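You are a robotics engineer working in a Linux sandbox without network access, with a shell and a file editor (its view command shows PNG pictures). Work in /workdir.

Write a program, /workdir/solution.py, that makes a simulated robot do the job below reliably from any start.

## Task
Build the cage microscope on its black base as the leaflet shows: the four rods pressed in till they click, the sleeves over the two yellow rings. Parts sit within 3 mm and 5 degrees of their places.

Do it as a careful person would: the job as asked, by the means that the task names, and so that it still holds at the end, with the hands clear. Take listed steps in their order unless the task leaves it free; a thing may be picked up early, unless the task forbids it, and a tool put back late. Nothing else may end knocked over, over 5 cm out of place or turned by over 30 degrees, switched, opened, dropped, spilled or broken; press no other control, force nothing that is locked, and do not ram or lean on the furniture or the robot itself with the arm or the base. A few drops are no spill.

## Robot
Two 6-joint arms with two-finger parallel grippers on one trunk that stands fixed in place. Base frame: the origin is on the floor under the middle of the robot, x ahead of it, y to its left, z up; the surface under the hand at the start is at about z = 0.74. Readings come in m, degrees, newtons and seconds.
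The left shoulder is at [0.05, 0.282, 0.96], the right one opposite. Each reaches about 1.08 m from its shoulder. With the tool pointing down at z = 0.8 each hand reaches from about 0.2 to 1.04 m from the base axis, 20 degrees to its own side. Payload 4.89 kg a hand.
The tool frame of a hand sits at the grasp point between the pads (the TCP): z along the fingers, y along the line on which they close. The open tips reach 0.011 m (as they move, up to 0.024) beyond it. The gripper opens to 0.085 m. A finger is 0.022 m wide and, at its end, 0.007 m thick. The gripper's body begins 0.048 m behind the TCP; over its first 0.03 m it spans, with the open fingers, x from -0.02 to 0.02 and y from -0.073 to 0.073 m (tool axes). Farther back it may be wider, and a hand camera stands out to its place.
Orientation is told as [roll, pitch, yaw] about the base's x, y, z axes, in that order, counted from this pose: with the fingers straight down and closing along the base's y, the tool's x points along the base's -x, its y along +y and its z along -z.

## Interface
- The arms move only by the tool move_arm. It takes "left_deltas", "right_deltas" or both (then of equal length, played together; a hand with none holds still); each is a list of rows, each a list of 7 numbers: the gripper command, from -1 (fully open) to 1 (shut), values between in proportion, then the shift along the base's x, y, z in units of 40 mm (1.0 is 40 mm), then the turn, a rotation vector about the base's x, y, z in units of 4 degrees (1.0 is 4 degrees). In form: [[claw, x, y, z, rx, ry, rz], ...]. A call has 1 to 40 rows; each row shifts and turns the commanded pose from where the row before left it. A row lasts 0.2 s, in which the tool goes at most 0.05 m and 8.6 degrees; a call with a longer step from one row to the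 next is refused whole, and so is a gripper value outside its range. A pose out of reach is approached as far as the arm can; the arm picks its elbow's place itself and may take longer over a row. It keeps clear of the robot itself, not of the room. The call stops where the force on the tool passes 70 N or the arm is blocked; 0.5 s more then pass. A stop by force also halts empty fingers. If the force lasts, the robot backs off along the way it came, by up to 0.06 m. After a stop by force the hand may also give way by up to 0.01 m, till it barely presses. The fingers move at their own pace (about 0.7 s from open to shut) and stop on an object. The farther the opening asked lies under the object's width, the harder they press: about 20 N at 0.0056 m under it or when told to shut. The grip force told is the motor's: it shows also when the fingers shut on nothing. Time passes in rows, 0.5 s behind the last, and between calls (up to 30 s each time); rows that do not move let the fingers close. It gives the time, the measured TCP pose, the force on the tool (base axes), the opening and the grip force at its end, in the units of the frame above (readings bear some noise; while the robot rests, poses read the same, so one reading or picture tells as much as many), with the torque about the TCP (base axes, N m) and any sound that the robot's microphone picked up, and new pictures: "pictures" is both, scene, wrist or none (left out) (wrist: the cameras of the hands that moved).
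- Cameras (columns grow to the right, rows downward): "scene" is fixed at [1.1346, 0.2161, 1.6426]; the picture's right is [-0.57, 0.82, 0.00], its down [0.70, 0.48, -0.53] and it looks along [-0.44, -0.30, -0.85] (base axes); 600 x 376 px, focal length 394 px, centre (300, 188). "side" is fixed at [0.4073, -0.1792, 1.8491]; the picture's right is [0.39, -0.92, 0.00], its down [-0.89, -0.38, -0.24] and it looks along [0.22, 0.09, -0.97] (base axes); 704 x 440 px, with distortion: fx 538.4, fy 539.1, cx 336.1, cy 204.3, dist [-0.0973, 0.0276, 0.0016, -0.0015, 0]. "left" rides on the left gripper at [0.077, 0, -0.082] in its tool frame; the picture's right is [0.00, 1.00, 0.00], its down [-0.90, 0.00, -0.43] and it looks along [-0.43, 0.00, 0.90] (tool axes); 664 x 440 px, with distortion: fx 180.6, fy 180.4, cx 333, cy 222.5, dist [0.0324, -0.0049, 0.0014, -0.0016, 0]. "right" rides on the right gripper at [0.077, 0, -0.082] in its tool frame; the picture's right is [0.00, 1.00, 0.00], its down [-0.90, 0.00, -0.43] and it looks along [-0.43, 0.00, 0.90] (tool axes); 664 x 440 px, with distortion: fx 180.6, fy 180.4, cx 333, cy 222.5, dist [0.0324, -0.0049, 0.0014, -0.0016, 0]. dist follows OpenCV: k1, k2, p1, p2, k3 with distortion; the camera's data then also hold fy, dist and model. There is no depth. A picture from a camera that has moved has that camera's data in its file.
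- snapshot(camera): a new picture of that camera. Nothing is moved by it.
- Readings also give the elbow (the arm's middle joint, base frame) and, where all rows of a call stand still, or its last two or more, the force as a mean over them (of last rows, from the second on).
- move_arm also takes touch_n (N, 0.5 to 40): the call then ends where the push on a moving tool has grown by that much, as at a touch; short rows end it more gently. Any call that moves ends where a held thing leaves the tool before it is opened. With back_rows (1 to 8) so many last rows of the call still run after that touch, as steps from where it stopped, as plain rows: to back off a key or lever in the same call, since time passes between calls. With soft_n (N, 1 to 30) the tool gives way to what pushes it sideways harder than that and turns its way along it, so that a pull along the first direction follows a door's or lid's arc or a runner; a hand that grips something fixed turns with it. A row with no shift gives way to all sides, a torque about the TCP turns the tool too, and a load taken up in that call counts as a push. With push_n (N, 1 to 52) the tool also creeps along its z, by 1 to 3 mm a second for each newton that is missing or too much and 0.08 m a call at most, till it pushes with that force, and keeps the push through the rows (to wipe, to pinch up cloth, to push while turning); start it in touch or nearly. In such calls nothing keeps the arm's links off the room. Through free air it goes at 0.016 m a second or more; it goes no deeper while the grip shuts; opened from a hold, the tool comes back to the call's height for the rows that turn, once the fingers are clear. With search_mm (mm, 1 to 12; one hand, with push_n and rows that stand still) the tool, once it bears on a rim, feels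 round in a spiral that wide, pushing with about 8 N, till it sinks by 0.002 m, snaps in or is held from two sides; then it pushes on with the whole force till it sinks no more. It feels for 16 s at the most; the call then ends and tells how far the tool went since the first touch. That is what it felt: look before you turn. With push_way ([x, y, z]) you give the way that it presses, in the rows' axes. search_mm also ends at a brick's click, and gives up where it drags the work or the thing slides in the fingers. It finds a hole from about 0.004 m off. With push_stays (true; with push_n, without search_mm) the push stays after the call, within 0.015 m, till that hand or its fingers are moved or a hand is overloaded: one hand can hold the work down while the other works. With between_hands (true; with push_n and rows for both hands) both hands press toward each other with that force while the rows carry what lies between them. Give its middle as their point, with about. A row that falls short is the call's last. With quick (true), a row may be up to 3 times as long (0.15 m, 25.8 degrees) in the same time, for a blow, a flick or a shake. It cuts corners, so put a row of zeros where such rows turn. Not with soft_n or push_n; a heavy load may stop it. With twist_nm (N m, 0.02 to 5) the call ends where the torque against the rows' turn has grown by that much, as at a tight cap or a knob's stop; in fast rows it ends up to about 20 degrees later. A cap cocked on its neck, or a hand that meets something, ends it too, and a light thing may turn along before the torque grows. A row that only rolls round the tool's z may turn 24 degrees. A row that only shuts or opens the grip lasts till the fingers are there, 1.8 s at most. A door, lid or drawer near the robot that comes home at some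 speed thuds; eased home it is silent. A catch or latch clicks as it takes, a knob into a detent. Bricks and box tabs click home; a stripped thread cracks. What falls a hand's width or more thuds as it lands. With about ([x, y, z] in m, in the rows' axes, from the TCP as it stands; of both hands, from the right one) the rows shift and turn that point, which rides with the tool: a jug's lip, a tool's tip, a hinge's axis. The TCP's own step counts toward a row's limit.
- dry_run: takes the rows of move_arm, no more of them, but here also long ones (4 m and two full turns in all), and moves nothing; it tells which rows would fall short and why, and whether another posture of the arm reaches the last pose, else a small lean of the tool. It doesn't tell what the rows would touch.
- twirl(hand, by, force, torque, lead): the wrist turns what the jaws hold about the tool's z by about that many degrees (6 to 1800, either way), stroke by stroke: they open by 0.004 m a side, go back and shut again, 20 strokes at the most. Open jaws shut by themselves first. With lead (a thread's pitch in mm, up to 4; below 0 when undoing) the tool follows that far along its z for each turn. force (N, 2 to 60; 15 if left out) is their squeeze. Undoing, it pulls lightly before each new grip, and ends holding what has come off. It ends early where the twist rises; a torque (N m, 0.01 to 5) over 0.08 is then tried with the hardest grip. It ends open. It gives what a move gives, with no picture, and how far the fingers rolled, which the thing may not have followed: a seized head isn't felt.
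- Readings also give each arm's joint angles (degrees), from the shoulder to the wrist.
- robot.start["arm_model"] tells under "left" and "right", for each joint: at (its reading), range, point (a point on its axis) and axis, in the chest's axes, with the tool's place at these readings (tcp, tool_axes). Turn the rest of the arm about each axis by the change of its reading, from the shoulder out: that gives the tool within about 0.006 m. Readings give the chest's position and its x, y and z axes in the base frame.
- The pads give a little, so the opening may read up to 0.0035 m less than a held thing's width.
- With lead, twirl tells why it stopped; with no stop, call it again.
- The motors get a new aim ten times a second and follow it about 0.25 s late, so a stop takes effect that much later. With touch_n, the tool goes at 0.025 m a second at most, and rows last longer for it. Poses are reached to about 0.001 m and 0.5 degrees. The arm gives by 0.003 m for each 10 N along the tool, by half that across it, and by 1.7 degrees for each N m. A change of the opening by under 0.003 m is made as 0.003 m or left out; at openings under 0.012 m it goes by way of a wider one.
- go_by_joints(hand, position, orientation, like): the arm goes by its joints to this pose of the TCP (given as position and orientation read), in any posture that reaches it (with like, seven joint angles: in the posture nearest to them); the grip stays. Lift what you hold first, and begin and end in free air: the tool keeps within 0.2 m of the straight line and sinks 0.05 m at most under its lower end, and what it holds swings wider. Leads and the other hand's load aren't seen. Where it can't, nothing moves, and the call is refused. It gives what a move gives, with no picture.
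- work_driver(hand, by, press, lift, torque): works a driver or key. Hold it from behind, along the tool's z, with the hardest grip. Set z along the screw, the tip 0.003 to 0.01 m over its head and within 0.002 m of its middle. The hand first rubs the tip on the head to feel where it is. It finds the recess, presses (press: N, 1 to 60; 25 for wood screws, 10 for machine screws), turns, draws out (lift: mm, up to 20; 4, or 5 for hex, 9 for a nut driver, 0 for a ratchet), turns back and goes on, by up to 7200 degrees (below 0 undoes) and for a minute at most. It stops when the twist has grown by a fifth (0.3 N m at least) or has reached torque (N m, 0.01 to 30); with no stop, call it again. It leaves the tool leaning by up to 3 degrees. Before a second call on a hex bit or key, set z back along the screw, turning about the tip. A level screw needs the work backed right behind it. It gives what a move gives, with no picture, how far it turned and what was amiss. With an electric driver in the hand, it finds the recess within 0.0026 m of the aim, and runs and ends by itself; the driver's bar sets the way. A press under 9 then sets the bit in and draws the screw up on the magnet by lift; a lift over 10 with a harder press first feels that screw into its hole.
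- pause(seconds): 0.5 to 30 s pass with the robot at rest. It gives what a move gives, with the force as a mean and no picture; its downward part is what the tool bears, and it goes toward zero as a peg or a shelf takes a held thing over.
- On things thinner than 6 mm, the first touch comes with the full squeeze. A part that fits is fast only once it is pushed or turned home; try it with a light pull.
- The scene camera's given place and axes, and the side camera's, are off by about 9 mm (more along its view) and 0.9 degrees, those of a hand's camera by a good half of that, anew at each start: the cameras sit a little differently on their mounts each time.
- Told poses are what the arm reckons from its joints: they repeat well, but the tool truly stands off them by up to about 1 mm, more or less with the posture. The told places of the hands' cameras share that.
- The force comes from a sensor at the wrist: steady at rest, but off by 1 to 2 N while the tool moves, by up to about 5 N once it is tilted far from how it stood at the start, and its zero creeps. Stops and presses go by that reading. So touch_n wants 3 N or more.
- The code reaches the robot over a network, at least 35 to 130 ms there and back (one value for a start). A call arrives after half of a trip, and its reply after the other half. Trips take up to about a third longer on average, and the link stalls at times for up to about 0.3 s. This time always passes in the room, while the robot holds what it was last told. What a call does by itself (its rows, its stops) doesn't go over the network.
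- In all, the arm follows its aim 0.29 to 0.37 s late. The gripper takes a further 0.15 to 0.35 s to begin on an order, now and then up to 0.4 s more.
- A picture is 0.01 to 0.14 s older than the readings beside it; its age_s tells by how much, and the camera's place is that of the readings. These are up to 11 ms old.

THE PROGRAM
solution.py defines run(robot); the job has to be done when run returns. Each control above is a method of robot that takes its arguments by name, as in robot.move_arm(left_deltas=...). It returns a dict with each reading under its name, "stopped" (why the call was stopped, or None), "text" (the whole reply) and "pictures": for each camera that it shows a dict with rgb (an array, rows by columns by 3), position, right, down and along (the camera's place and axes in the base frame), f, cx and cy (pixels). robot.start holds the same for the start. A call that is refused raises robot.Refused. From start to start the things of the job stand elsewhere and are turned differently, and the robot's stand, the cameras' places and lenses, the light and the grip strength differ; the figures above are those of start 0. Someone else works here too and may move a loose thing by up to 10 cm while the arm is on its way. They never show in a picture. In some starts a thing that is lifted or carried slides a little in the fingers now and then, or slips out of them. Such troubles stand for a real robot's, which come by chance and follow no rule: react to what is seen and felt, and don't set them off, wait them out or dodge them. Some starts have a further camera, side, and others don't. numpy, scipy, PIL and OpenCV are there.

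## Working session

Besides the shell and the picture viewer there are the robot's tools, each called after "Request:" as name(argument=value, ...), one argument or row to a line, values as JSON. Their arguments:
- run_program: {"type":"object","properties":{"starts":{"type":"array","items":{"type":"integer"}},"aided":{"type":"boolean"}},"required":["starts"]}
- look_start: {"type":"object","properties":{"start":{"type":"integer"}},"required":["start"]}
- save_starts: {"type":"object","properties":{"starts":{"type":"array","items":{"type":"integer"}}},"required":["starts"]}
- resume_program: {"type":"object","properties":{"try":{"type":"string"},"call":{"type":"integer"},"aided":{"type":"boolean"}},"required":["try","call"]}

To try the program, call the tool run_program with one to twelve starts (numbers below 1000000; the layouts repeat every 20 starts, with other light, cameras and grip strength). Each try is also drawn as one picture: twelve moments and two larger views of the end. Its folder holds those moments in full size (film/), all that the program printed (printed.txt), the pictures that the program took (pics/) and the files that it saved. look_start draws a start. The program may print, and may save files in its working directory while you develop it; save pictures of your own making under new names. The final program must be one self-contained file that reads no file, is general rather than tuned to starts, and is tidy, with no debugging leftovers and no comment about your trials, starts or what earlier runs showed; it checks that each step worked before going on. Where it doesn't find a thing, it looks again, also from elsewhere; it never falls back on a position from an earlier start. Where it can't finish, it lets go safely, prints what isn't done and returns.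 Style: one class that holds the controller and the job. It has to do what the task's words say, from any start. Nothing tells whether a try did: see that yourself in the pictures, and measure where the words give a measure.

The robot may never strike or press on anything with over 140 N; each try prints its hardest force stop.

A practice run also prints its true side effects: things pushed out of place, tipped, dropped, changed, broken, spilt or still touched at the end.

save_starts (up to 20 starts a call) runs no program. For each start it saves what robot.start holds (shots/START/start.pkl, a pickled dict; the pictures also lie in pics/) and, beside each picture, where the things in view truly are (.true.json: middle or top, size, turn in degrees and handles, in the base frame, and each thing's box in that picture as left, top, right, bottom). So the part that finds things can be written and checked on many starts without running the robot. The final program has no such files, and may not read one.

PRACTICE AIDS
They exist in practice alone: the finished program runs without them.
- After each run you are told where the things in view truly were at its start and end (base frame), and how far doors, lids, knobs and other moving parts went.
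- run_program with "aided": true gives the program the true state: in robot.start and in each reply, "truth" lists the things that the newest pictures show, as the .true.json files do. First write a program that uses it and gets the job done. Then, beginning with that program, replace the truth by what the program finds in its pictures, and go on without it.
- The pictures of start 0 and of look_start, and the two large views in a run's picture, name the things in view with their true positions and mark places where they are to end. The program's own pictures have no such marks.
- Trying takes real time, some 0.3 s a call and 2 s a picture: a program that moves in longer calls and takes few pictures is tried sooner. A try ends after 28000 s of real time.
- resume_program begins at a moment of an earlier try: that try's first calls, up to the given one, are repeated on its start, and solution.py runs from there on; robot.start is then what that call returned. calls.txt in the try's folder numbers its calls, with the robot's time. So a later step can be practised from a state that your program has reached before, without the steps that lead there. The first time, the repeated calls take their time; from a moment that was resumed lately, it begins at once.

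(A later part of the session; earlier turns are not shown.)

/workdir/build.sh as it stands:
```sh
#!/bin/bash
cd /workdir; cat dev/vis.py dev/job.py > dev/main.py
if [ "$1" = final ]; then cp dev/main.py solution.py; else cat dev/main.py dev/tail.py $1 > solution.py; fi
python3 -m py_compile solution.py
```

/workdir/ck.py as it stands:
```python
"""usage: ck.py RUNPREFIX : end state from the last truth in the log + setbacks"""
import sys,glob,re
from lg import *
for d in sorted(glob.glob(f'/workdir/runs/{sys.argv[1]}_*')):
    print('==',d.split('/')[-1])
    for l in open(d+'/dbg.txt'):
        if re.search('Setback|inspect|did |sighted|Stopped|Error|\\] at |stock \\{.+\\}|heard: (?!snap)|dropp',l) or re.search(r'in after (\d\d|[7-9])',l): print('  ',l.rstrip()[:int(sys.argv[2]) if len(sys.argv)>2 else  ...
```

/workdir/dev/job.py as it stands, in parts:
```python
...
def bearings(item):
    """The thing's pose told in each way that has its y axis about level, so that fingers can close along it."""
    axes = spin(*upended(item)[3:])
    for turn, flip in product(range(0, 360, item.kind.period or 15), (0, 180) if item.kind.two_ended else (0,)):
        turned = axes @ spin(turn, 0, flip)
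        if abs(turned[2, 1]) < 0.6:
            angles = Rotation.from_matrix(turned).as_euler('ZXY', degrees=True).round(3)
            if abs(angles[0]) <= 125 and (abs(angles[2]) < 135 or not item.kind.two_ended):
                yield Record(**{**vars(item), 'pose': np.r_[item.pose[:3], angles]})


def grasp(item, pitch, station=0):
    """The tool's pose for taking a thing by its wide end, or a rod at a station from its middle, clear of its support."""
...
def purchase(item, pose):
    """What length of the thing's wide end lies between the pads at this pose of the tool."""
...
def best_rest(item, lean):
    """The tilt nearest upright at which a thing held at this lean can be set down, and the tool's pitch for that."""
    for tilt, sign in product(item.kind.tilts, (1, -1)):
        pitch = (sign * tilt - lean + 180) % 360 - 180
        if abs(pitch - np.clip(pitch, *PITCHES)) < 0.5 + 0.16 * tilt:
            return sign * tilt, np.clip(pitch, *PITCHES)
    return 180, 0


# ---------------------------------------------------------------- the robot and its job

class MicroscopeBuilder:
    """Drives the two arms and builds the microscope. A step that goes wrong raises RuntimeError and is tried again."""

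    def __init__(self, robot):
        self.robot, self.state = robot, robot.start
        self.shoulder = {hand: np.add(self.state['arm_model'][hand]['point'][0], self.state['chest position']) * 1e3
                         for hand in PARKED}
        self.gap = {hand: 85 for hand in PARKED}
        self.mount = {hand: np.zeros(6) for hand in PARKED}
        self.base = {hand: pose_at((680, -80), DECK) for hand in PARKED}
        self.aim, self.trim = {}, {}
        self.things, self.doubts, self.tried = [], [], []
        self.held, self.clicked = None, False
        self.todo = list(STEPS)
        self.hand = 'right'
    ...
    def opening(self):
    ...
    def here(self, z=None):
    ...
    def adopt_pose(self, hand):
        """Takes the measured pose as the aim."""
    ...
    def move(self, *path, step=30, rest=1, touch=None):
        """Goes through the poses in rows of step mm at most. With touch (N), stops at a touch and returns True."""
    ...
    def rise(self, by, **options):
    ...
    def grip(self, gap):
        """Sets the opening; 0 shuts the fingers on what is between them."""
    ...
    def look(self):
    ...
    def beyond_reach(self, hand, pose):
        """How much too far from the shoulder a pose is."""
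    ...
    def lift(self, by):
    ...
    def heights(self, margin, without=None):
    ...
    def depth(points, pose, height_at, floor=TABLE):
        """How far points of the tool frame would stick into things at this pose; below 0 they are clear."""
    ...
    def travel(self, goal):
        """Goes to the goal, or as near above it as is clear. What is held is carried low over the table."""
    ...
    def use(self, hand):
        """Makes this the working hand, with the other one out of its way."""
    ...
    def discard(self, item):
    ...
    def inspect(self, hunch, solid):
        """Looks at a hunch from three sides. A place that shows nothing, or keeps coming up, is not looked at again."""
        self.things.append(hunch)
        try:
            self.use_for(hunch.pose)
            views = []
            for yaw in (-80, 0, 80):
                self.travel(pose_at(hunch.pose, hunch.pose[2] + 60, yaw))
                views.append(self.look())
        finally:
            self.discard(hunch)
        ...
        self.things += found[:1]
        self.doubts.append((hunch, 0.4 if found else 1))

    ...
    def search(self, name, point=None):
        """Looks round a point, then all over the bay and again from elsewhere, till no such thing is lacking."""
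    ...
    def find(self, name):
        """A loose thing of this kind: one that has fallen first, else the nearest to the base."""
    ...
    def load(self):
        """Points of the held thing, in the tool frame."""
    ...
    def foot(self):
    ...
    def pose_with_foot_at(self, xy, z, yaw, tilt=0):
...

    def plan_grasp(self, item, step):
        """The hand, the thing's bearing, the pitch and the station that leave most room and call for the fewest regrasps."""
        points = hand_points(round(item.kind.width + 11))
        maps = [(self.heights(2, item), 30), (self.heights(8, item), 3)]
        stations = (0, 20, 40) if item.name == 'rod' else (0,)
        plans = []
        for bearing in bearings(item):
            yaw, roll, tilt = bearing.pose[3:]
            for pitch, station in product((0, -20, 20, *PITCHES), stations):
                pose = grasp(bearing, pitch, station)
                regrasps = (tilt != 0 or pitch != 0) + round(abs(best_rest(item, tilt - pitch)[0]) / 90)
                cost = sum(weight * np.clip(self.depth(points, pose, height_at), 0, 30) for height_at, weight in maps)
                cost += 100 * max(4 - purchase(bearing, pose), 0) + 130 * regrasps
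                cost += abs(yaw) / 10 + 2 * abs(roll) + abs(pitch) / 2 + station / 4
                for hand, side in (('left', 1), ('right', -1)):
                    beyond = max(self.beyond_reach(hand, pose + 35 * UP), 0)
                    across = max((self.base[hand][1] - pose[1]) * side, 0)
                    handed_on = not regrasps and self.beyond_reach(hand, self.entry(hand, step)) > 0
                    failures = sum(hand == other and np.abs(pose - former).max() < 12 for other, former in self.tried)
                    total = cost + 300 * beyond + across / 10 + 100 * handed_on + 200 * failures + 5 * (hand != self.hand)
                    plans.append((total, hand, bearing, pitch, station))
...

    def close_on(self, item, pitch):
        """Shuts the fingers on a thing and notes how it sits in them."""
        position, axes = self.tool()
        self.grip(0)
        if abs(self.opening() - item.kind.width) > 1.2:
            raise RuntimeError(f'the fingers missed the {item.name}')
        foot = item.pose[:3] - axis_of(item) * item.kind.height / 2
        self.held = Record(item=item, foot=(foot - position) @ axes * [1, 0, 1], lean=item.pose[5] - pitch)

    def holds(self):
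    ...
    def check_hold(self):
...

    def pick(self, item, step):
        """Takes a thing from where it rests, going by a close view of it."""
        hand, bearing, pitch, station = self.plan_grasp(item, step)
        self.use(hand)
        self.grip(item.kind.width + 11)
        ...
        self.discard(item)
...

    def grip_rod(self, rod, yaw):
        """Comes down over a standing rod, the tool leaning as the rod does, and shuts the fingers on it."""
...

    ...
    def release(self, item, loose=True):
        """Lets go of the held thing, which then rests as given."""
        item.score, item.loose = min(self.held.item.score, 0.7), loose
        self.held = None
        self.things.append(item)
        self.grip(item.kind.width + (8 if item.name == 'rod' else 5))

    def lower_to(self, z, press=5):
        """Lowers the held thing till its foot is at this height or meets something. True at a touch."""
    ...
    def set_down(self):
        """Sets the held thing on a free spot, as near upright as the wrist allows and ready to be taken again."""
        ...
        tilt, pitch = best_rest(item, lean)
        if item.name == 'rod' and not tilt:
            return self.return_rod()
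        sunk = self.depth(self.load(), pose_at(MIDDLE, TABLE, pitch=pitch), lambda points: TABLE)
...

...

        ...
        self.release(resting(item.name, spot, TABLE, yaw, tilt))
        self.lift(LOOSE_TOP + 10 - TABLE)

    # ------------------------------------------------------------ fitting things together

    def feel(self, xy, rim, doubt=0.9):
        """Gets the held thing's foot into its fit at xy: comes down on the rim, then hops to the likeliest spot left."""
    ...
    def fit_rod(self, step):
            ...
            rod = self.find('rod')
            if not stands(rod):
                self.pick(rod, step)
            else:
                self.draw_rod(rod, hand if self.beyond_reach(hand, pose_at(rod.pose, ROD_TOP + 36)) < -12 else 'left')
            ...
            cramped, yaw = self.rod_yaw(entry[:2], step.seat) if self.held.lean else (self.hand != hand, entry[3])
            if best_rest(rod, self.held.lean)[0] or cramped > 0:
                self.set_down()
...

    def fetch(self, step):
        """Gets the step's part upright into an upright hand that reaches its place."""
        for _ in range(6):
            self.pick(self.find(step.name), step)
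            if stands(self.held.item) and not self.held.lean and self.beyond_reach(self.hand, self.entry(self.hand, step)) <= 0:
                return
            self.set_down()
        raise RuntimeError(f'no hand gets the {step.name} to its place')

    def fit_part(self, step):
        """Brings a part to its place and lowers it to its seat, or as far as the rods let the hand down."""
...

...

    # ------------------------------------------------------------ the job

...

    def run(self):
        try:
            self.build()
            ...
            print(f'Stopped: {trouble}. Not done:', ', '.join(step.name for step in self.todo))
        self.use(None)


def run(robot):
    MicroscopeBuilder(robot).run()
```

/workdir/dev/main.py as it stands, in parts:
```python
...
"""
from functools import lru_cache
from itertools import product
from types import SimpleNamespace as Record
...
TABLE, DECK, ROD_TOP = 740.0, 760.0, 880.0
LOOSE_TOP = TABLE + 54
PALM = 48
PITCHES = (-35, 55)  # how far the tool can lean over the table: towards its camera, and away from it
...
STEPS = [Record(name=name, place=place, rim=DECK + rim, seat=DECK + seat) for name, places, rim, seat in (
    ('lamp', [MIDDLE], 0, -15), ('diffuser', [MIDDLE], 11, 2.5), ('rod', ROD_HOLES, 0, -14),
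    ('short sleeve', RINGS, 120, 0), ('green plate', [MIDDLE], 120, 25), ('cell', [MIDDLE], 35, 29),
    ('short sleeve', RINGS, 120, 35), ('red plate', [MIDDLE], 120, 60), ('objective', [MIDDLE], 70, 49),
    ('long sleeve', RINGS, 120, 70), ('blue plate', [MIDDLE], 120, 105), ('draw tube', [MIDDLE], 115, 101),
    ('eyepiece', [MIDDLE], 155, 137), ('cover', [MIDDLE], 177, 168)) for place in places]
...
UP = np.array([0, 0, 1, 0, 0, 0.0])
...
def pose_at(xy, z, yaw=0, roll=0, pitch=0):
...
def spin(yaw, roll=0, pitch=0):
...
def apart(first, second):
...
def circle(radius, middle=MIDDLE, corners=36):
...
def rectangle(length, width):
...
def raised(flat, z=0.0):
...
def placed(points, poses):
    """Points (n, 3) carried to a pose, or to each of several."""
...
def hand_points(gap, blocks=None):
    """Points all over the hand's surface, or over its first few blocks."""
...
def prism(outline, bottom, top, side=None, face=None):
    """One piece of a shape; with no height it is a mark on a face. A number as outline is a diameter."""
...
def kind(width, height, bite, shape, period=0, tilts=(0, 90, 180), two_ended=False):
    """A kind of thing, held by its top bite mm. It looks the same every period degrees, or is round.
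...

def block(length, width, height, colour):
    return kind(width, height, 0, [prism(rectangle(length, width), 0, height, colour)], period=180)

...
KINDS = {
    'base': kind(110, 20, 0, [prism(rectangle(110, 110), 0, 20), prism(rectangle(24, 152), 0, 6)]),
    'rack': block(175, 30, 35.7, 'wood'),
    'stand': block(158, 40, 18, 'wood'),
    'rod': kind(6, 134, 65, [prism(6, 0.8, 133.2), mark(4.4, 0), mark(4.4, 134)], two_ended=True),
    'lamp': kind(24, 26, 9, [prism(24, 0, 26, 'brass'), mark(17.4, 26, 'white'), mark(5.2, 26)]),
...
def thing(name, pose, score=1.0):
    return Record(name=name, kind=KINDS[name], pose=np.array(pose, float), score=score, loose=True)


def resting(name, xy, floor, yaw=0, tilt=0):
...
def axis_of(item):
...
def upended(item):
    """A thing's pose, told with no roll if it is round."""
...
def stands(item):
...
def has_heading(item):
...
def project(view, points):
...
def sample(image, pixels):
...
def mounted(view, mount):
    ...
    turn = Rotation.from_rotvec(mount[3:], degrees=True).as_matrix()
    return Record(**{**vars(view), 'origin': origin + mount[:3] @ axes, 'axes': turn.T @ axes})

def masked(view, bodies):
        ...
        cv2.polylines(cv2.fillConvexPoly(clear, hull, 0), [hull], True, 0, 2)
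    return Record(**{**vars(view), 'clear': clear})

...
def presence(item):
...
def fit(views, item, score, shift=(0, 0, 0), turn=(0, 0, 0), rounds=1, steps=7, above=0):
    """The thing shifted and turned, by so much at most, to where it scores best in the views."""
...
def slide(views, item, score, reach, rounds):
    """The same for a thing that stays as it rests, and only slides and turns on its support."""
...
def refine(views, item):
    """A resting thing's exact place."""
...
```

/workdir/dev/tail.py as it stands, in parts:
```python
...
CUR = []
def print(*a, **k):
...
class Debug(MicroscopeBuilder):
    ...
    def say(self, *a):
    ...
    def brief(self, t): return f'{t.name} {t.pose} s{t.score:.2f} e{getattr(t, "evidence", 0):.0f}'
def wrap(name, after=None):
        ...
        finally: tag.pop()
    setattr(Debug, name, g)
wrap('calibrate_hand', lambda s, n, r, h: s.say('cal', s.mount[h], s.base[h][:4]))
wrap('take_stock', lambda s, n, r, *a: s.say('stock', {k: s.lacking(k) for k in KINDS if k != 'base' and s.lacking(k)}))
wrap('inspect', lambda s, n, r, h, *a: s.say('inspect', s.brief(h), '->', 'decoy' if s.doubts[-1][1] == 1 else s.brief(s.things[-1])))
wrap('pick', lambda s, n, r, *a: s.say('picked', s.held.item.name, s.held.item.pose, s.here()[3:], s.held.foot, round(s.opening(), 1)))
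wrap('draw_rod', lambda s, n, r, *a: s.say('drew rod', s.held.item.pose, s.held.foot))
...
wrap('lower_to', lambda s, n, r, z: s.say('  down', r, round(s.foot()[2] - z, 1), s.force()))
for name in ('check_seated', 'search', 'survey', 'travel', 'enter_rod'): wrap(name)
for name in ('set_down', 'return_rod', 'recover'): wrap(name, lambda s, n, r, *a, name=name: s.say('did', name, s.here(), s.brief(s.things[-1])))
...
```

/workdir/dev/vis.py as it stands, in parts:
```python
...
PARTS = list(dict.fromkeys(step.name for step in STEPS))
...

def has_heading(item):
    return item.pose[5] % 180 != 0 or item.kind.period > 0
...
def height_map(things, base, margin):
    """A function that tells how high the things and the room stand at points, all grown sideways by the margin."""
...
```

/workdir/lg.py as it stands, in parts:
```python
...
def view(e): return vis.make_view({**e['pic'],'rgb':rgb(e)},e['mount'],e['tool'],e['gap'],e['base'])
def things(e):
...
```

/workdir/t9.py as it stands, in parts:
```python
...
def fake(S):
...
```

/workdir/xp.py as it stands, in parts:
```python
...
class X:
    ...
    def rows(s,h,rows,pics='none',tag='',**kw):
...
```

```bash
cd /workdir && cp dev/job.py dev/job_v2a.py && cp dev/vis.py dev/vis_v2a.py && python3 - <<'E'
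import re
p='dev/vis.py'; s=open(p).read()
def rep(a,b):
    global s
    assert s.count(a)==1,(s.count(a),a); s=s.replace(a,b)
rep("block(158, 40, 18, 'wood')","block(170, 40, 18, 'wood')")
rep('''def block(length, width, height, colour):
    return kind(width, height, 0, [prism(rectangle(length, width), 0, height, colour)], period=180)''',
'''def block(length, width, height, colour=None):
    return kind(width, height, min(0.75 * height, 22), [prism(rectangle(length, width), 0, height, colour)], period=180)''')
rep('''    return Record(name=name, kind=KINDS[name], pose=np.array(pose, float), score=score, loose=True)
''','''    return Record(name=name, kind=KINDS[name], pose=np.array(pose, float), score=score, loose=True, rough=False)


def changed(record, **changes):
    return Record(**{**vars(record), **changes})
''')
rep("Record(**{**vars(view), 'origin': origin + mount[:3] @ axes, 'axes': turn.T @ axes})","changed(view, origin=origin + mount[:3] @ axes, axes=turn.T @ axes)")
rep("Record(**{**vars(view), 'clear': clear})","changed(view, clear=clear)")
rep("from functools import lru_cache\n","from contextlib import suppress\nfrom functools import lru_cache\n")
s+='''

def shows_seated(view, part):
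    """Whether the view shows a part at its seat, and not clearly better anywhere above it."""
    if part.pose[2] - part.kind.height / 2 == DECK:  # black on black, it shows by hiding much of its yellow ring
        ring = project(view, raised(circle(8.3, part.pose[:2]), DECK))
        return np.mean(sample(view.tint, [ring])[..., 2] < -0.3) < 0.73
    seated, *higher = (fit([view], thing(part.name, part.pose + up * UP), colour_score, (1, 1, 0), steps=3).score
                       for up in range(0, 25, 6))
    return seated > max(0.2, max(higher) - 0.2)
'''
open(p,'w').write(s)

p='dev/job.py'; s=open(p).read()
rep("yield Record(**{**vars(item), 'pose': np.r_[item.pose[:3], angles]})\n",'''yield changed(item, pose=np.r_[item.pose[:3], angles])


def rough_bearings(item):
    """The thing taken for a plain block, from every side that the fingers can span."""
    body, heading = placed(item.kind.corners, item.pose), upended(item)[3] * has_heading(item)
    for yaw in np.arange(-120, 120, 15) + heading % 15:
        low, high = (body @ spin(yaw)).min(0), (body @ spin(yaw)).max(0)
        if high[1] - low[1] < 75:
            yield changed(item, kind=block(*(high - low)), pose=np.r_[spin(yaw) @ (low + high) / 2, yaw, 0, 0], rough=True)
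''')
rep('''    return 180, 0

''','''    return 180, 0


def grips(item):
    """The ways to take a thing, each with the trouble it makes. Rough ones only serve to get it out of a tight spot."""
    pitches, ways = (0, -20, 20, *PITCHES), []
    for held, pitch, station in product(bearings(item), pitches, (0, 20, 40, 60) if item.name == 'rod' else (0,)):
        pose, (_, roll, tilt) = grasp(held, pitch, station), held.pose[3:]
        regrasps = (tilt != 0 or pitch != 0) + round(abs(best_rest(item, tilt - pitch)[0]) / 90)
        trouble = 100 * max(4 - purchase(held, pose), 0) + 130 * regrasps + 2 * abs(roll) + station / 2
        ways.append(Record(held=held, pose=pose, gap=round(held.kind.width + 11), trouble=trouble))
    extra = min(way.trouble for way in ways) + 220
    for held, pitch, shift in product(rough_bearings(item), pitches, (0, -7, 7)):
        pose = grasp(held, pitch) + shift * np.r_[spin(held.pose[3])[:, 0], 0, 0, 0]
        askew = abs((held.pose[3] - upended(item)[3] + 45) % 90 - 45) * has_heading(item)
        ways.append(Record(held=held, pose=pose, gap=round(held.kind.width + 6), trouble=extra + 3 * (askew + abs(shift))))
    return ways

''')
a=s.index("    def plan_grasp("); b=s.index("    def close_on(")
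s=s[:a]+'''    def plan_grasp(self, item, step):
        """The hand and the grip that leave most room and make least trouble."""
        plans = []
        for way, (hand, side) in product(grips(item), (('left', 1), ('right', -1))):
            beyond = max(self.beyond_reach(hand, way.pose + 35 * UP), 0)
            across = max((self.base[hand][1] - way.pose[1]) * side, 0)
            handed_on = not way.trouble and self.beyond_reach(hand, self.entry(hand, step)) > 0
            failures = sum(np.abs(way.pose - former).max() < 20 for former in self.tried)
            cost = way.trouble + 300 * beyond + 250 * failures + 100 * handed_on + 5 * (hand != self.hand)
            plans.append((cost + across / 10 + abs(way.pose[3]) / 10 + abs(way.pose[5]) / 2, hand, way))
        maps = [(self.heights(margin, item), weight) for margin, weight in ((0, 1000), (2, 200), (4, 60), (8, 30))]
        best = np.inf, None, None
        for cost, hand, way in sorted(plans, key=lambda plan: plan[0]):
            for height_at, weight in maps:
                if cost < best[0]:
                    cost += weight * np.clip(self.depth(hand_points(way.gap), way.pose, height_at) / 2, 0, 1)
            best = min(best, (cost, hand, way), key=lambda plan: plan[0])
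        return best[1:]

'''+s[b:]
rep('''        self.grip(0)
        if abs(self.opening() - item.kind.width) > 1.2:''','''        self.grip(0)
        if item.rough and self.opening() > 4:
            item.kind.width = self.opening()
        if abs(self.opening() - item.kind.width) > 1.2:''')
a=s.index("        hand, bearing, pitch, station = self.plan_grasp"); b=s.index("    def grip_rod(")
s=s[:a]+'''        hand, way = self.plan_grasp(item, step)
        self.use(hand)
        self.grip(way.gap)
        self.tried.append(way.pose)
        self.travel(way.pose + 35 * UP)
        self.discard(item)
        views = [self.look()]
        seen = slide(views, item, presence(item), 7, 3)
        if seen.score < 0.4 * item.score or np.linalg.norm(np.cross((seen.pose - item.pose)[:3], axis_of(item))) > 5:
            self.tried.pop()
            self.doubts.append((item, 0.5))
            raise RuntimeError(f'the {item.name} is not where it was')
        seen = refine(views, seen).pose
        for pose in (way.pose, way.held.pose):
            pose[:3] = seen[:3] + spin(seen[3] - item.pose[3]) @ (pose - item.pose)[:3]
            pose[3] += seen[3] - item.pose[3]
        away = np.r_[spin(*way.pose[3:5])[:, 2], 0, 0, 0]
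        self.move(way.pose + 25 * away, step=15)
        if self.move(way.pose, step=5, touch=5):
            if self.here()[2] > way.pose[2] + 2:
                raise RuntimeError(f'something is in the way to the {item.name}')
            self.rise(0.7)
        self.close_on(way.held, way.pose[5])
        self.tried.pop()
        self.move(self.here() + 20 * away, step=10)
        self.check_hold()

'''+s[b:]
rep('''        item.score, item.loose = min(self.held.item.score, 0.7), loose
        self.held = None
        self.things.append(item)
        self.grip(item.kind.width + (8 if item.name == 'rod' else 5))''','''        held, self.held = self.held.item, None
        self.things.append(changed(item, score=min(held.score, 0.7), loose=loose))
        self.grip(max(held.kind.width + 5, 14))''')
rep("        if item.name == 'rod' and not tilt:\n","        if item.kind is KINDS['rod'] and not tilt:\n")
rep('''        self.lift(LOOSE_TOP + 10 - TABLE)
''','''        self.lift(LOOSE_TOP + 10 - TABLE)
        if item.rough:
            self.things.pop()
            self.search(item.name, spot)
''')
rep("            if best_rest(rod, self.held.lean)[0] or cramped > 0:","            if self.held.item.rough or best_rest(rod, self.held.lean)[0] or cramped > 0:")
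rep('''            if stands(self.held.item) and not self.held.lean and self.beyond_reach(self.hand, self.entry(self.hand, step)) <= 0:
                return
''','''            upright = stands(self.held.item) and not self.held.lean and not self.held.item.rough
            if upright and self.beyond_reach(self.hand, self.entry(self.hand, step)) <= 0:
                return
''')
a=s.index("    def fit_part("); b=s.index("    # ------------------------------------------------------------ the job")
s=s[:a]+'''    def lower_into(self, step):
        """Brings the held part to its place and lowers it to its seat, or as far as the rods let the hand down."""
        entry = self.entry(self.hand, step)
        xy, yaw = entry[:2], entry[3]
        self.travel(self.pose_with_foot_at(xy, step.rim + 20, yaw))
        self.check_hold()
        lowest = step.seat - 2
        if any(item.name == 'rod' and not item.loose for item in self.things):
            lowest = max(lowest, ROD_TOP - PALM + 1.5 - self.held.foot[2])
        if lowest < step.rim - 4:
            self.feel(xy, step.rim)
        else:
            for above in (8, 4):
                self.move(self.pose_with_foot_at(xy, lowest + above, yaw), step=10)
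        self.lower_to(lowest)
        self.check_hold()
        if self.foot()[2] > (step.seat + 4 if lowest < step.seat else lowest + 10):
            raise RuntimeError(f'the {step.name} sticks above its seat')

    def fit_part(self, step):
        """Puts a part in its seat and sees that it is there. One that slips right over its place may well be."""
        self.fetch(step)
        entry, sought = self.entry(self.hand, step), KINDS[step.name]
        try:
            self.lower_into(step)
        except RuntimeError:
            if self.holds() or apart(self.here(), entry) > 10:
                raise
        self.held = None
        self.grip(sought.width + 5)
        self.lift(45)
        part = changed(resting(step.name, entry, step.seat, self.base[self.hand][3]), loose=False)
        for turn in (0, 25, -25):
            if turn:
                self.travel(pose_at(entry, self.here()[2], entry[3] + turn))
            if shows_seated(self.look(), part):
                return self.things.append(part)
        raise RuntimeError(f'the {step.name} does not show in its seat')

'''+s[b:]
rep("        self.doubts.append((hunch, 0.4 if found else 1))","        if not found:\n            self.doubts.append((hunch, 1))")
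rep('''"""Looks at a hunch from three sides. A place that shows nothing, or keeps coming up, is not looked at again."""''','''"""Looks at a hunch from three sides. A place that shows nothing is not looked at again."""''')
rep('''        self.use(None)
''','''        self.withdraw()
''')
rep('''    def run(self):
''','''    def withdraw(self):
        """Sets down what is still held, if need be right where it is, and takes the hands clear."""
        troubles = (RuntimeError, self.robot.Refused)
        with suppress(*troubles):
            if self.holds():
                self.lift(25)
                self.set_down()
        with suppress(*troubles):
            if self.holds():
                self.rise(TABLE - self.foot()[2], step=3, touch=4)
                self.release(self.held.item)
        with suppress(*troubles):
            self.held = None
            self.use(None)

    def run(self):
''')
open(p,'w').write(s)

p='dev/tail.py'; s=open(p).read()
rep("'decoy' if s.doubts[-1][1] == 1 else s.brief(s.things[-1])","'decoy' if s.doubts and s.doubts[-1][0] is h else s.brief(s.things[-1])")
rep("s.say('picked', s.held.item.name,","s.say('picked', 'ROUGH' * s.held.item.rough, s.held.item.name,")
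rep("('check_seated', 'search'","('fit_part', 'search'")
rep("def run(robot):","""_seated = shows_seated
def shows_seated(view, part):
    r = _seated(view, part)
    if not r: CUR[0].say('NOT seated', part.name)
    return r
def run(robot):""")
open(p,'w').write(s)
E
sed -i 's/heard: (?!snap)|dropp/heard: (?!snap)|dropp|ROUGH|NOT seated|DROP/' ck.py
./build.sh; export OMP_NUM_THREADS=1 OPENBLAS_NUM_THREADS=1; cat > q1.py <<'E'
from lg import *
from t9 import fake
from main import *
import time
L=load('024_start28')
e=[e for e in L if e['n']==255][0]
for name,xy,yaw,tilt,z in (('cell',(645.5,-20.8),0,0,TABLE),('cell',(600,-20.8),0,0,TABLE),('short sleeve',(653,-10),90,90,TABLE),('short sleeve',(653,-10),0,0,TABLE),('short sleeve',(648,-10),45,90,TABLE),('short sleeve',(675,-10),45,90,DECK),('short sleeve',(778,-10),90,90,TABLE),('rod',(656,0),90,90,TABLE),('rod',(700,50),5,90,DECK),('eyepiece',(645,-10),90,90,TABLE),('cover',(690,20),0,180,DECK),('red plate',(800,-20),10,0,TABLE)):
  x=fake(28); x.base=e['memo']['base']; x.things=things(e); c=resting(name,xy,z,yaw,tilt); x.things.append(c)
  t=time.time(); h,w=x.plan_grasp(c,STEPS[9]); print(name,xy,yaw,tilt,'->',h,w.held.rough,w.pose,w.gap,round(w.trouble),[round(x.depth(hand_points(w.gap),w.pose,x.heights(m,c))) for m in (0,2,4,8)],round(time.time()-t,1))
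E
python3 q1.py
```

```text
cell (645.5, -20.8) 0 0 -> right True [633.  -20.8 767.8   0.    0.  -20. ] 33 241 [-2, -2, 19, 22] 0.4
cell (600, -20.8) 0 0 -> right False [600.  -20.8 774.5  -0.    0.    0. ] 38 0 [-12, -12, -12, -12] 0.2
short sleeve (653, -10) 90 90 -> right True [640.5 -10.3 767.9  -0.    0.  -20. ] 30 371 [-2, 11, 11, 12] 0.4
short sleeve (653, -10) 0 0 -> right True [640.4 -10.  769.6   0.    0.  -20. ] 20 241 [-3, 10, 10, 11] 0.4
short sleeve (648, -10) 45 90 -> right True [635.3 -10.2 767.7   0.    0.  -20. ] 33 506 [-2, -2, -2, 11] 0.3
short sleeve (675, -10) 45 90 -> right True [662.3 -10.2 787.7   0.    0.  -20. ] 33 506 [-4, -2, -2, 26] 0.3
short sleeve (778, -10) 90 90 -> right False [778.  -21.5 767.3  90.    0.  -35. ] 25 130 [107, 111, 111, 115] 0.4
rod (656, 0) 90 90 -> right False [656.   -9.4 766.7  90.    0.  -35. ] 17 130 [100, 104, 104, 108] 0.6
rod (700, 50) 5 90 -> left False [670.7  47.4 786.7   5.    0.  -35. ] 17 140 [0, 0, 0, 0] 0.2
eyepiece (645, -10) 90 90 -> right False [633.6  -2.  773.9 -90.   30.    0. ] 39 320 [-1, -1, -1, -1] 0.2
cover (690, 20) 0 180 -> right False [685.6  27.6 786.8 -60.    0.  -35. ] 46 260 [-3, -3, -3, -3] 0.2
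red plate (800, -20) 10 0 -> right False [800.  -20.  762.3  10.    0.    0. ] 65 0 [33, 33, 33, 33] 0.3
```

```bash
cd /workdir && cat > ed.py <<'E'
class F:
    def __init__(s,p): s.p=p; s.s=open(p).read()
    def rep(s,a,b):
        assert s.s.count(a)==1,(s.s.count(a),a); s.s=s.s.replace(a,b); s.save()
    def between(s,a,b,new):
        i=s.s.index(a); j=s.s.index(b,i); s.s=s.s[:i]+new+s.s[j:]; s.save()
    def save(s): open(s.p,'w').write(s.s)
E
python3 - <<'E'
from ed import F
j=F('dev/job.py')
j.rep("pitches, ways = (0, -20, 20, *PITCHES), []","pitches, ways = (0, -20, 20, 35, *PITCHES), []")
j.rep('''        maps = [(self.heights(margin, item), weight) for margin, weight in ((0, 1000), (2, 200), (4, 60), (8, 30))]
''','''        maps = [(self.heights(margin, item), weight) for margin, weight in ((0, 600), (2, 200), (4, 60), (8, 30))]
        maps.append((height_map([other for other in self.things if not movable(other)], self.base['right'], 0), 2000))
''')
j.rep('''    def pick(self, item, step):
        """Takes a thing from where it rests, going by a close view of it."""
        hand, way = self.plan_grasp(item, step)
''','''    def make_room(self, item, step):
        """Moves the loose parts aside that even the best grip on a thing would meet."""
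        _, way = self.plan_grasp(item, step)
        for other in [other for other in self.things if movable(other) and other is not item]:
            if apart(other.pose, way.pose) < 200 and self.depth(hand_points(way.gap), way.pose, height_map([other], self.base['right'], 0)) > 1:
                self.pick(other, step)
                self.set_down()

    def pick(self, item, step):
        """Takes a thing from where it rests, going by a close view of it."""
        hand, way = self.plan_grasp(item, step)
''')
j.rep('''        self.move(way.pose + 25 * away, step=15)
        if self.move(way.pose, step=5, touch=5):
''','''        if self.move(way.pose + 25 * away, step=5, touch=6) or self.move(way.pose, step=5, touch=5):
''')
j.rep('''            if not stands(rod):
                self.pick(rod, step)''','''            if not stands(rod):
                self.make_room(rod, step)
                self.pick(rod, step)''')
j.rep('''            self.pick(self.find(step.name), step)
''','''            self.make_room(self.find(step.name), step)
            self.pick(self.find(step.name), step)
''')
v=F('dev/vis.py')
v.rep('''def has_heading(item):''','''def movable(item):
    return item.loose and item.name in PARTS and not (item.name == 'rod' and stands(item))


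def has_heading(item):''')
E
./build.sh; export OMP_NUM_THREADS=1 OPENBLAS_NUM_THREADS=1; python3 q1.py; cat dev/x_drop.py
```

```text
cell (645.5, -20.8) 0 0 -> right True [633.  -20.8 767.8   0.    0.  -20. ] 33 241 [-2, -2, 19, 22] 0.5
cell (600, -20.8) 0 0 -> right False [600.  -20.8 774.5  -0.    0.    0. ] 38 0 [-12, -12, -12, -12] 0.2
short sleeve (653, -10) 90 90 -> right True [640.5 -10.3 767.9  -0.    0.  -20. ] 30 371 [-2, 11, 11, 12] 0.6
short sleeve (653, -10) 0 0 -> right True [640.4 -10.  769.6   0.    0.  -20. ] 20 241 [-3, 10, 10, 11] 0.7
short sleeve (648, -10) 45 90 -> right True [635.3 -10.2 767.7   0.    0.  -20. ] 33 506 [-2, -2, -2, 11] 0.7
short sleeve (675, -10) 45 90 -> right True [662.3 -10.2 787.7   0.    0.  -20. ] 33 506 [-4, -2, -2, 26] 0.7
short sleeve (778, -10) 90 90 -> right False [778.  -21.5 767.3  90.    0.  -35. ] 25 130 [107, 111, 111, 115] 0.9
rod (656, 0) 90 90 -> left False [656.   69.4 766.7 -90.    0.  -35. ] 17 160 [11, 11, 11, 11] 0.7
rod (700, 50) 5 90 -> left False [670.7  47.4 786.7   5.    0.  -35. ] 17 140 [0, 0, 0, 0] 0.2
eyepiece (645, -10) 90 90 -> right False [633.6  -2.  773.9 -90.   30.    0. ] 39 320 [-1, -1, -1, -1] 0.3
cover (690, 20) 0 180 -> right False [685.6  27.6 786.8 -60.    0.  -35. ] 46 260 [-3, -3, -3, -3] 0.2
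red plate (800, -20) 10 0 -> right False [800.  -20.  762.3  10.    0.    0. ] 65 0 [33, 33, 33, 33] 0.5

class Dropper(Debug):
    def build(self):
        rng = np.random.default_rng(int(abs(self.state['left_position'][0]) * 1e5))
        self.locate_base()
        self.take_stock(self.calibrate_hand('right') + self.calibrate_hand('left'))
        pre = {615: 0, 665: 0, 715: 9, 765: 4}[int(round((self.base['right'][0] - 15) / 50) * 50 + 15)]
        TN = {'lamp':'lamp puck','diffuser':'opal diffuser','short sleeve':'short cage sleeve','long sleeve':'long cage sleeve','green plate':'green cage plate','red plate':'red cage plate','blue plate':'blue cage plate','cell':'specimen cell','objective':'cage objective','draw tube':'draw tube','eyepiece':'cage eyepiece','cover':'eyepiece cover'}
        for k in range(pre):
            step = self.todo[0]
            for attempt in range(3):
                try: (self.fit_rod if step.name == 'rod' else self.fit_part)(step); break
                except RuntimeError as e: print(e); self.recover()
            self.todo.pop(0)
        for step in list(self.todo):
            try:
                items = [t for t in self.things if t.name == step.name and t.loose and t.rest == 'upright']
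                if not items: continue
                item = items[0]
                if step.name == 'rod': self.pick_rod(item, 'left')
                else: self.pick(item, step, list(PARKED))
                B = self.base[self.hand]
                if rng.random() < 0.35: xy = B[:2] + rng.uniform(-40, 40, 2) - [15, 0]; pitch = rng.choice([0, 0, 40]) 
                else: xy = B[:2] + [rng.uniform(-90, 40), rng.uniform(70, 220) * (1 if self.hand == 'left' else -1)]; pitch = rng.choice([40, 55, 65])
                if step.name == 'rod': pitch = rng.choice([0, 10])
                self.travel(self.pose_with_foot_at(xy, TABLE + 70, 0, pitch))
                before = self.robot.snapshot(camera=self.hand)['truth']; at = self.foot()
                self.held = None; self.grip(85); self.robot.pause(seconds=2)
                self.tag = ['drop', step.name]
                self.move(self.here(max(self.here()[2], 930)))
                for offset in ((-70, -70), (-70, 70), (30, 0)): self.look_from(at[:2] + offset, 985)
                p = at
                if step.name != 'rod':
                    now = [t for t in self.truth if t['name'] == TN[step.name]]
                    old = [t['centre'] for t in before if t['name'] == TN[step.name]]
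                    now = sorted(now, key=lambda t: -min([np.linalg.norm(np.subtract(t['centre'], o)) for o in old] or [0]))
                    if not now: print('lost', step.name); continue
                    p = np.array(now[0]['centre']) * 1e3
                    print('dropped', step.name, 'from', at.round(), 'pitch', pitch, 'to', (p - [*at[:2], 0]).round(), 'tilt', now[0]['tilt'])
                    if p[2] < 700: continue
                self.tag = ['close', step.name, p]
                for yaw in (-80, 0, 80):
                    self.travel(np.r_[p[:2], p[2] + 60, yaw, 0]); self.look()
                self.tag = []
            except (RuntimeError, self.robot.Refused) as e:
                print(step.name, e); self.held = None; self.grip(85); self.move(self.here(950)); self.move(np.r_[self.here()[:3], 0, 0])
        self.todo = []
Debug = Dropper
```

```bash
cd /workdir && python3 - <<'E'
from ed import F
j=F('dev/job.py')
j.between("    def make_room(","    def pick(",'''    def make_room(self, item, step):
        """Moves the loose parts aside that even the best grip on a thing would meet."""
        _, way = self.plan_grasp(item, step)

        def meets(things):
            return self.depth(hand_points(way.gap), way.pose, height_map(things, self.base['right'], 0)) > 1

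        for other in [other for other in self.things if movable(other) and other is not item]:
            if meets([other]) and not meets([]):
                self.pick(other, step)
                self.set_down()

''')
E
cat > dev/x_drop.py <<'E'

class Dropper(Debug):
    CHANCE = 0.3
    def __init__(self, robot):
        super().__init__(robot)
        self.rng = np.random.default_rng(int(robot.start['pictures']['scene']['rgb'].sum()))
        self.plan = [self.rng.random() < self.CHANCE for _ in STEPS]
    def play(self, rows, **o):
        k = 20 - len(self.todo)
        if self.todo and self.plan[k] and self.held and self.tag[-1:] == ['travel'] and len(rows) > 4:
            self.plan[k] = False
            cut = int(self.rng.integers(0, len(rows) - 2)); self.n += 1
            gap = min(self.opening() + 8, 85)
            out = [[1 if i < cut else 1 - 2 * gap / 85, *map(float, row / [40, 40, 40, 4, 4, 4])] for i, row in enumerate(rows[:cut + 4])]
            self.state = self.robot.move_arm(**{self.hand + '_deltas': out}, pictures='none')
            self.gap[self.hand] = round(gap); self.adopt_pose(self.hand)
            self.state = self.robot.pause(seconds=0.5)
            raise RuntimeError(f'DROP {self.held.item.name} at {(self.foot() - self.base[self.hand][:3] + [0, 0, 20]).round()}')
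        return super().play(rows, **o)
Debug = Dropper
E
sed -i 's/setattr(Debug, name, g)/setattr(Debug, name, g)/' dev/tail.py; ./build.sh dev/x_drop.py
```

```text
(no output)
```

Request:
run_program(
  starts=[101,102,103,104],
  aided=true,
)

```text
start 101: the program ran to its end; ended at 752 s after 331 calls; force stops 0; side effects: none; picture: runs/025_start101/film.png
truly, at the start (base frame, m): lamp puck middle [0.575, -0.411, 0.753], turned 133.0 degrees; opal diffuser middle [0.5, -0.347, 0.745], turned 0.0 degrees; short cage sleeve middle [0.622, -0.01, 0.752], turned 104.0 degrees; short cage sleeve middle [0.543, 0.078, 0.752], turned -165.0 degrees; green cage plate middle [0.519, -0.073, 0.745], turned -176.0 degrees; short cage sleeve middle [0.57, -0.238, 0.752], turned 150.0 degrees; short cage sleeve middle [0.572, 0.22, 0.752], turned 129.0 degrees; red cage plate middle [0.685, 0.218, 0.745], turned -86.0 degrees; long cage sleeve middle [0.614, -0.087, 0.757], turned 116.0 degrees; long cage sleeve middle [0.603, 0.072, 0.757], turned -122.0 degrees; blue cage plate middle [0.684, 0.048, 0.745], turned 32.0 degrees; specimen cell middle [0.531, -0.285, 0.747], turned 135.0 degrees; cage objective middle [0.676, -0.053, 0.756], turned -145.0 degrees; draw tube middle [0.57, -0.153, 0.767], turned -30.0 degrees; cage eyepiece middle [0.492, -0.139, 0.76], turned -85.0 degrees; eyepiece cover middle [0.66, -0.542, 0.746], turned -30.0 degrees
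truly, at the end (base frame, m): lamp puck middle [0.665, -0.17, 0.758], turned 56.0 degrees; opal diffuser middle [0.666, -0.169, 0.768], turned 0.0 degrees; short cage sleeve middle [0.618, -0.007, 0.752], turned 104.0 degrees; short cage sleeve middle [0.543, 0.078, 0.752], turned -165.0 degrees; green cage plate middle [0.519, -0.073, 0.745], turned -176.0 degrees; short cage sleeve middle [0.57, -0.238, 0.752], turned 150.0 degrees; short cage sleeve middle [0.572, 0.22, 0.752], turned 129.0 degrees; red cage plate middle [0.685, 0.218, 0.745], turned -86.0 degrees; long cage sleeve middle [0.614, -0.087, 0.757], turned 116.0 degrees; long cage sleeve middle [0.603, 0.072, 0.757], turned -122.0 degrees; blue cage plate middle [0.684, 0.048, 0.745], turned 32.0 degrees; specimen cell middle [0.531, -0.285, 0.747], turned 135.0 degrees; cage objective middle [0.676, -0.053, 0.756], turned -145.0 degrees; draw tube middle [0.57, -0.153, 0.767], turned -30.0 degrees; cage eyepiece middle [0.492, -0.139, 0.76], turned -85.0 degrees; eyepiece cover middle [0.66, -0.542, 0.746], turned -30.0 degrees
[57 s0] Setback: DROP lamp at [ -7. -20.  32.].
[117 s2] Setback: DROP rod at [-12.  95.  77.].
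[147 s2] Setback: the fingers missed the rod.
[173 s2] Setback: the rod is not where it was.
[215 s2] Setback: stopped in row 3 (left hand): the arm was blocked (forearm on something outside); the commanded pose 
[231 s2] Setback: the rod does not reach down to its hole.
[280 s2] Setback: the rod does not go in.
[301 s2] Setback: stopped in row 4 (left hand): the arm was blocked (forearm on something outside); the commanded pose 
[322 s2] Setback: stopped in row 3 (left hand): the arm was blocked (forearm on something outside); the commanded pose 
Stopped: the rod could not be fitted. Not done: rod, rod, rod, rod, short sleeve, short sleeve, green plate, cell, short sleeve, short sleeve, red plate, obje
cpu 43

start 102: the program ran to its end; ended at 2986 s after 1254 calls; force stops 0; side effects: none; picture: runs/025_start102/film.png
truly, at the start (base frame, m): lamp puck middle [0.714, -0.186, 0.753], turned 134.0 degrees; opal diffuser middle [0.44, -0.162, 0.745], turned -155.0 degrees; short cage sleeve middle [0.485, 0.113, 0.752], turned -161.0 degrees; short cage sleeve middle [0.594, 0.079, 0.752], turned 70.0 degrees; green cage plate middle [0.489, -0.236, 0.745], turned -105.0 degrees; short cage sleeve middle [0.649, 0.213, 0.752], turned -82.0 degrees; short cage sleeve middle [0.54, -0.076, 0.752], turned -30.0 degrees; red cage plate middle [0.604, -0.001, 0.745], turned 128.0 degrees; long cage sleeve middle [0.548, 0.062, 0.757], turned -80.0 degrees; long cage sleeve middle [0.637, -0.077, 0.757], turned -153.0 degrees; blue cage plate middle [0.474, 0.033, 0.745], turned 77.0 degrees; specimen cell middle [0.497, -0.389, 0.747], turned -39.0 degrees; cage objective middle [0.522, -0.304, 0.756], turned 78.0 degrees; draw tube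 middle [0.68, -0.284, 0.767], turned -77.0 degrees; cage eyepiece middle [0.711, -0.391, 0.76], turned 30.0 degrees; eyepiece cover middle [0.469, -0.081, 0.746], turned 37.0 degrees
truly, at the end (base frame, m): lamp puck middle [0.615, -0.17, 0.758], turned -66.0 degrees; opal diffuser middle [0.615, -0.17, 0.768], turned -134.0 degrees; short cage sleeve middle [0.635, -0.19, 0.807], turned 151.0 degrees; short cage sleeve middle [0.595, -0.15, 0.773], turned 27.0 degrees; green cage plate middle [0.615, -0.17, 0.79], turned -91.0 degrees; short cage sleeve middle [0.595, -0.15, 0.807], turned -124.0 degrees; short cage sleeve middle [0.635, -0.19, 0.772], turned -108.0 degrees; red cage plate middle [0.615, -0.17, 0.825], turned 90.0 degrees; long cage sleeve middle [0.548, 0.062, 0.757], turned -80.0 degrees; long cage sleeve middle [0.637, -0.077, 0.757], turned -153.0 degrees; blue cage plate middle [0.474, 0.033, 0.745], turned 77.0 degrees; specimen cell middle [0.615, -0.17, 0.796], turned -36.0 degrees; cage objective middle [0.497, -0.311, 0.752], turned -97.0 degrees; draw tube middle [0.68, -0.284, 0.767], turned -77.0 degrees; cage eyepiece middle [0.711, -0.391, 0.76], turned 30.0 degrees; eyepiece cover middle [0.469, -0.081, 0.746], turned 37.0 degrees
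[56 s0] Setback: DROP lamp at [40. -6. 32.].
[209 s5] Setback: DROP rod at [-30.  30.  65.].
[232 s5] Setback: the fingers missed the rod.
[263 s5] Setback: the rod is not where it was.
[357 s7] Setback: DROP short sleeve at [-20.  41. 151.].
[425 s9] Setback: DROP cell at [ -79. -146.   45.].
[519 s13] Setback: the objective does not show in its seat.
[540 s13] Setback: the fingers missed the objective.
[573 s13] Setback: the fingers missed the objective.
[723 s13] Setback: no objective is to be seen.
[867 s13] Setback: no objective is to be seen.
[992 s13] Setback: no objective is to be seen.
[1104 s13] Setback: no objective is to be seen.
[1248 s13] Setback: no objective is to be seen.
Stopped: the objective could not be fitted. Not done: objective, long sleeve, long sleeve, blue plate, draw tube, eyepiece, cover
cpu 405

start 103: the program ran to its end; ended at 1673 s after 648 calls; force stops 0; side effects: none; picture: runs/025_start103/film.png
truly, at the start (base frame, m): lamp puck middle [0.658, -0.32, 0.753], turned 80.0 degrees; opal diffuser middle [0.68, -0.247, 0.745], turned -77.0 degrees; short cage sleeve middle [0.531, -0.061, 0.752], turned -87.0 degrees; short cage sleeve middle [0.531, -0.24, 0.752], turned -15.0 degrees; green cage plate middle [0.584, 0.063, 0.745], turned -81.0 degrees; short cage sleeve middle [0.431, 0.194, 0.752], turned -81.0 degrees; short cage sleeve middle [0.501, 0.007, 0.752], turned 104.0 degrees; red cage plate middle [0.659, 0.283, 0.745], turned -20.0 degrees; long cage sleeve middle [0.526, -0.105, 0.757], turned -66.0 degrees; long cage sleeve middle [0.726, 0.112, 0.757], turned 42.0 degrees; blue cage plate middle [0.689, 0.004, 0.745], turned -72.0 degrees; specimen cell middle [0.706, -0.431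, 0.747], turned 46.0 degrees; cage objective middle [0.481, -0.044, 0.756], turned 110.0 degrees; draw tube middle [0.644, -0.421, 0.767], turned 31.0 degrees; cage eyepiece middle [0.465, -0.343, 0.76], turned 128.0 degrees; eyepiece cover middle [0.51, -0.167, 0.746], turned -135.0 degrees
truly, at the end (base frame, m): lamp puck middle [0.615, -0.12, 0.758], turned 80.0 degrees; opal diffuser middle [0.615, -0.12, 0.768], turned -50.0 degrees; short cage sleeve middle [0.531, -0.061, 0.752], turned -87.0 degrees; short cage sleeve middle [0.531, -0.24, 0.752], turned -15.0 degrees; green cage plate middle [0.584, 0.063, 0.745], turned -81.0 degrees; short cage sleeve middle [0.431, 0.194, 0.752], turned -81.0 degrees; short cage sleeve middle [0.501, 0.007, 0.752], turned 104.0 degrees; red cage plate middle [0.659, 0.283, 0.745], turned -20.0 degrees; long cage sleeve middle [0.526, -0.105, 0.757], turned -66.0 degrees; long cage sleeve middle [0.726, 0.112, 0.757], turned 42.0 degrees; blue cage plate middle [0.689, 0.004, 0.745], turned -72.0 degrees; specimen cell middle [0.706, -0.431, 0.747], turned 46.0 degrees; cage objective middle [0.481, -0.044, 0.756], turned 110.0 degrees; draw tube middle [0.644, -0.421, 0.767], turned 31.0 degrees; cage eyepiece middle [0.465, -0.343, 0.76], turned 128.0 degrees; eyepiece cover middle [0.51, -0.167, 0.746], turned -135.0 degrees
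[79 s1] Setback: the diffuser does not show in its seat.
[191 s5] Setback: DROP rod at [-10.  92.  65.].
[273 s5] Setback: the rod does not go in.
[334 s5] Setback: the rod does not go in.
[395 s5] Setback: the rod does not go in.
[456 s5] Setback: the rod does not go in.
[517 s5] Setback: the rod does not go in.
[578 s5] Setback: the rod does not go in.
[639 s5] Setback: the rod does not go in.
Stopped: the rod could not be fitted. Not done: rod, short sleeve, short sleeve, green plate, cell, short sleeve, short sleeve, red plate, objective, long sle
cpu 38

start 104: the program ran to its end; ended at 806 s after 376 calls; force stops 0; side effects: none; picture: runs/025_start104/film.png
truly, at the start (base frame, m): lamp puck middle [0.572, 0.055, 0.753], turned 62.0 degrees; opal diffuser middle [0.571, -0.357, 0.745], turned 42.0 degrees; short cage sleeve middle [0.81, 0.201, 0.752], turned 173.0 degrees; short cage sleeve middle [0.628, -0.294, 0.752], turned -168.0 degrees; green cage plate middle [0.59, 0.372, 0.745], turned -64.0 degrees; short cage sleeve middle [0.766, 0.213, 0.752], turned 88.0 degrees; short cage sleeve middle [0.725, 0.169, 0.752], turned -56.0 degrees; red cage plate middle [0.576, -0.021, 0.745], turned -8.0 degrees; long cage sleeve middle [0.622, 0.09, 0.757], turned 123.0 degrees; long cage sleeve middle [0.797, 0.029, 0.757], turned -32.0 degrees; blue cage plate middle [0.797, 0.381, 0.745], turned 147.0 degrees; specimen cell middle [0.624, 0.039, 0.747], turned 5.0 degrees; cage objective middle [0.798, -0.043, 0.756], turned 128.0 degrees; draw tube middle [0.627, -0.087, 0.767], turned 169.0 degrees; cage eyepiece middle [0.749, -0.143, 0.76], turned -174.0 degrees; eyepiece cover middle [0.773, -0.292, 0.746], turned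 131.0 degrees
truly, at the end (base frame, m): lamp puck middle [0.715, -0.02, 0.758], turned 61.0 degrees; opal diffuser middle [0.715, -0.02, 0.768], turned 41.0 degrees; short cage sleeve middle [0.81, 0.201, 0.752], turned 173.0 degrees; short cage sleeve middle [0.628, -0.294, 0.752], turned -168.0 degrees; green cage plate middle [0.59, 0.372, 0.745], turned -64.0 degrees; short cage sleeve middle [0.766, 0.213, 0.752], turned 88.0 degrees; short cage sleeve middle [0.725, 0.168, 0.752], turned -55.0 degrees; red cage plate middle [0.576, -0.021, 0.745], turned -8.0 degrees; long cage sleeve middle [0.622, 0.09, 0.757], turned 123.0 degrees; long cage sleeve middle [0.797, 0.029, 0.757], turned -32.0 degrees; blue cage plate middle [0.797, 0.381, 0.745], turned 147.0 degrees; specimen cell middle [0.624, 0.039, 0.747], turned 5.0 degrees; cage objective middle [0.798, -0.043, 0.756], turned 128.0 degrees; draw tube middle [0.627, -0.087, 0.767], turned 169.0 degrees; cage eyepiece middle [0.749, -0.144, 0.76], turned -174.0 degrees; eyepiece cover middle [0.773, -0.292, 0.746], turned 131.0 degrees
[135 s4] Setback: DROP rod at [ -9. 156.  77.].
[158 s4] Setback: stopped in row 18 (left hand): the held thing left the tool; the commanded pose is now the measured o
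[178 s4] Setback: something is in the way to the rod.
[251 s4] Setback: stopped in row 6 (left hand): the held thing left the tool; the commanded pose is now the measured on
[321 s4] Setback: the fingers missed the rod.
[340 s4] Setback: the rod is not where it was.
[357 s4] Setback: the rod is not where it was.
[374 s4] Setback: the rod is not where it was.
Stopped: the rod could not be fitted. Not done: rod, rod, short sleeve, short sleeve, green plate, cell, short sleeve, short sleeve, red plate, objective, lon
cpu 65
```

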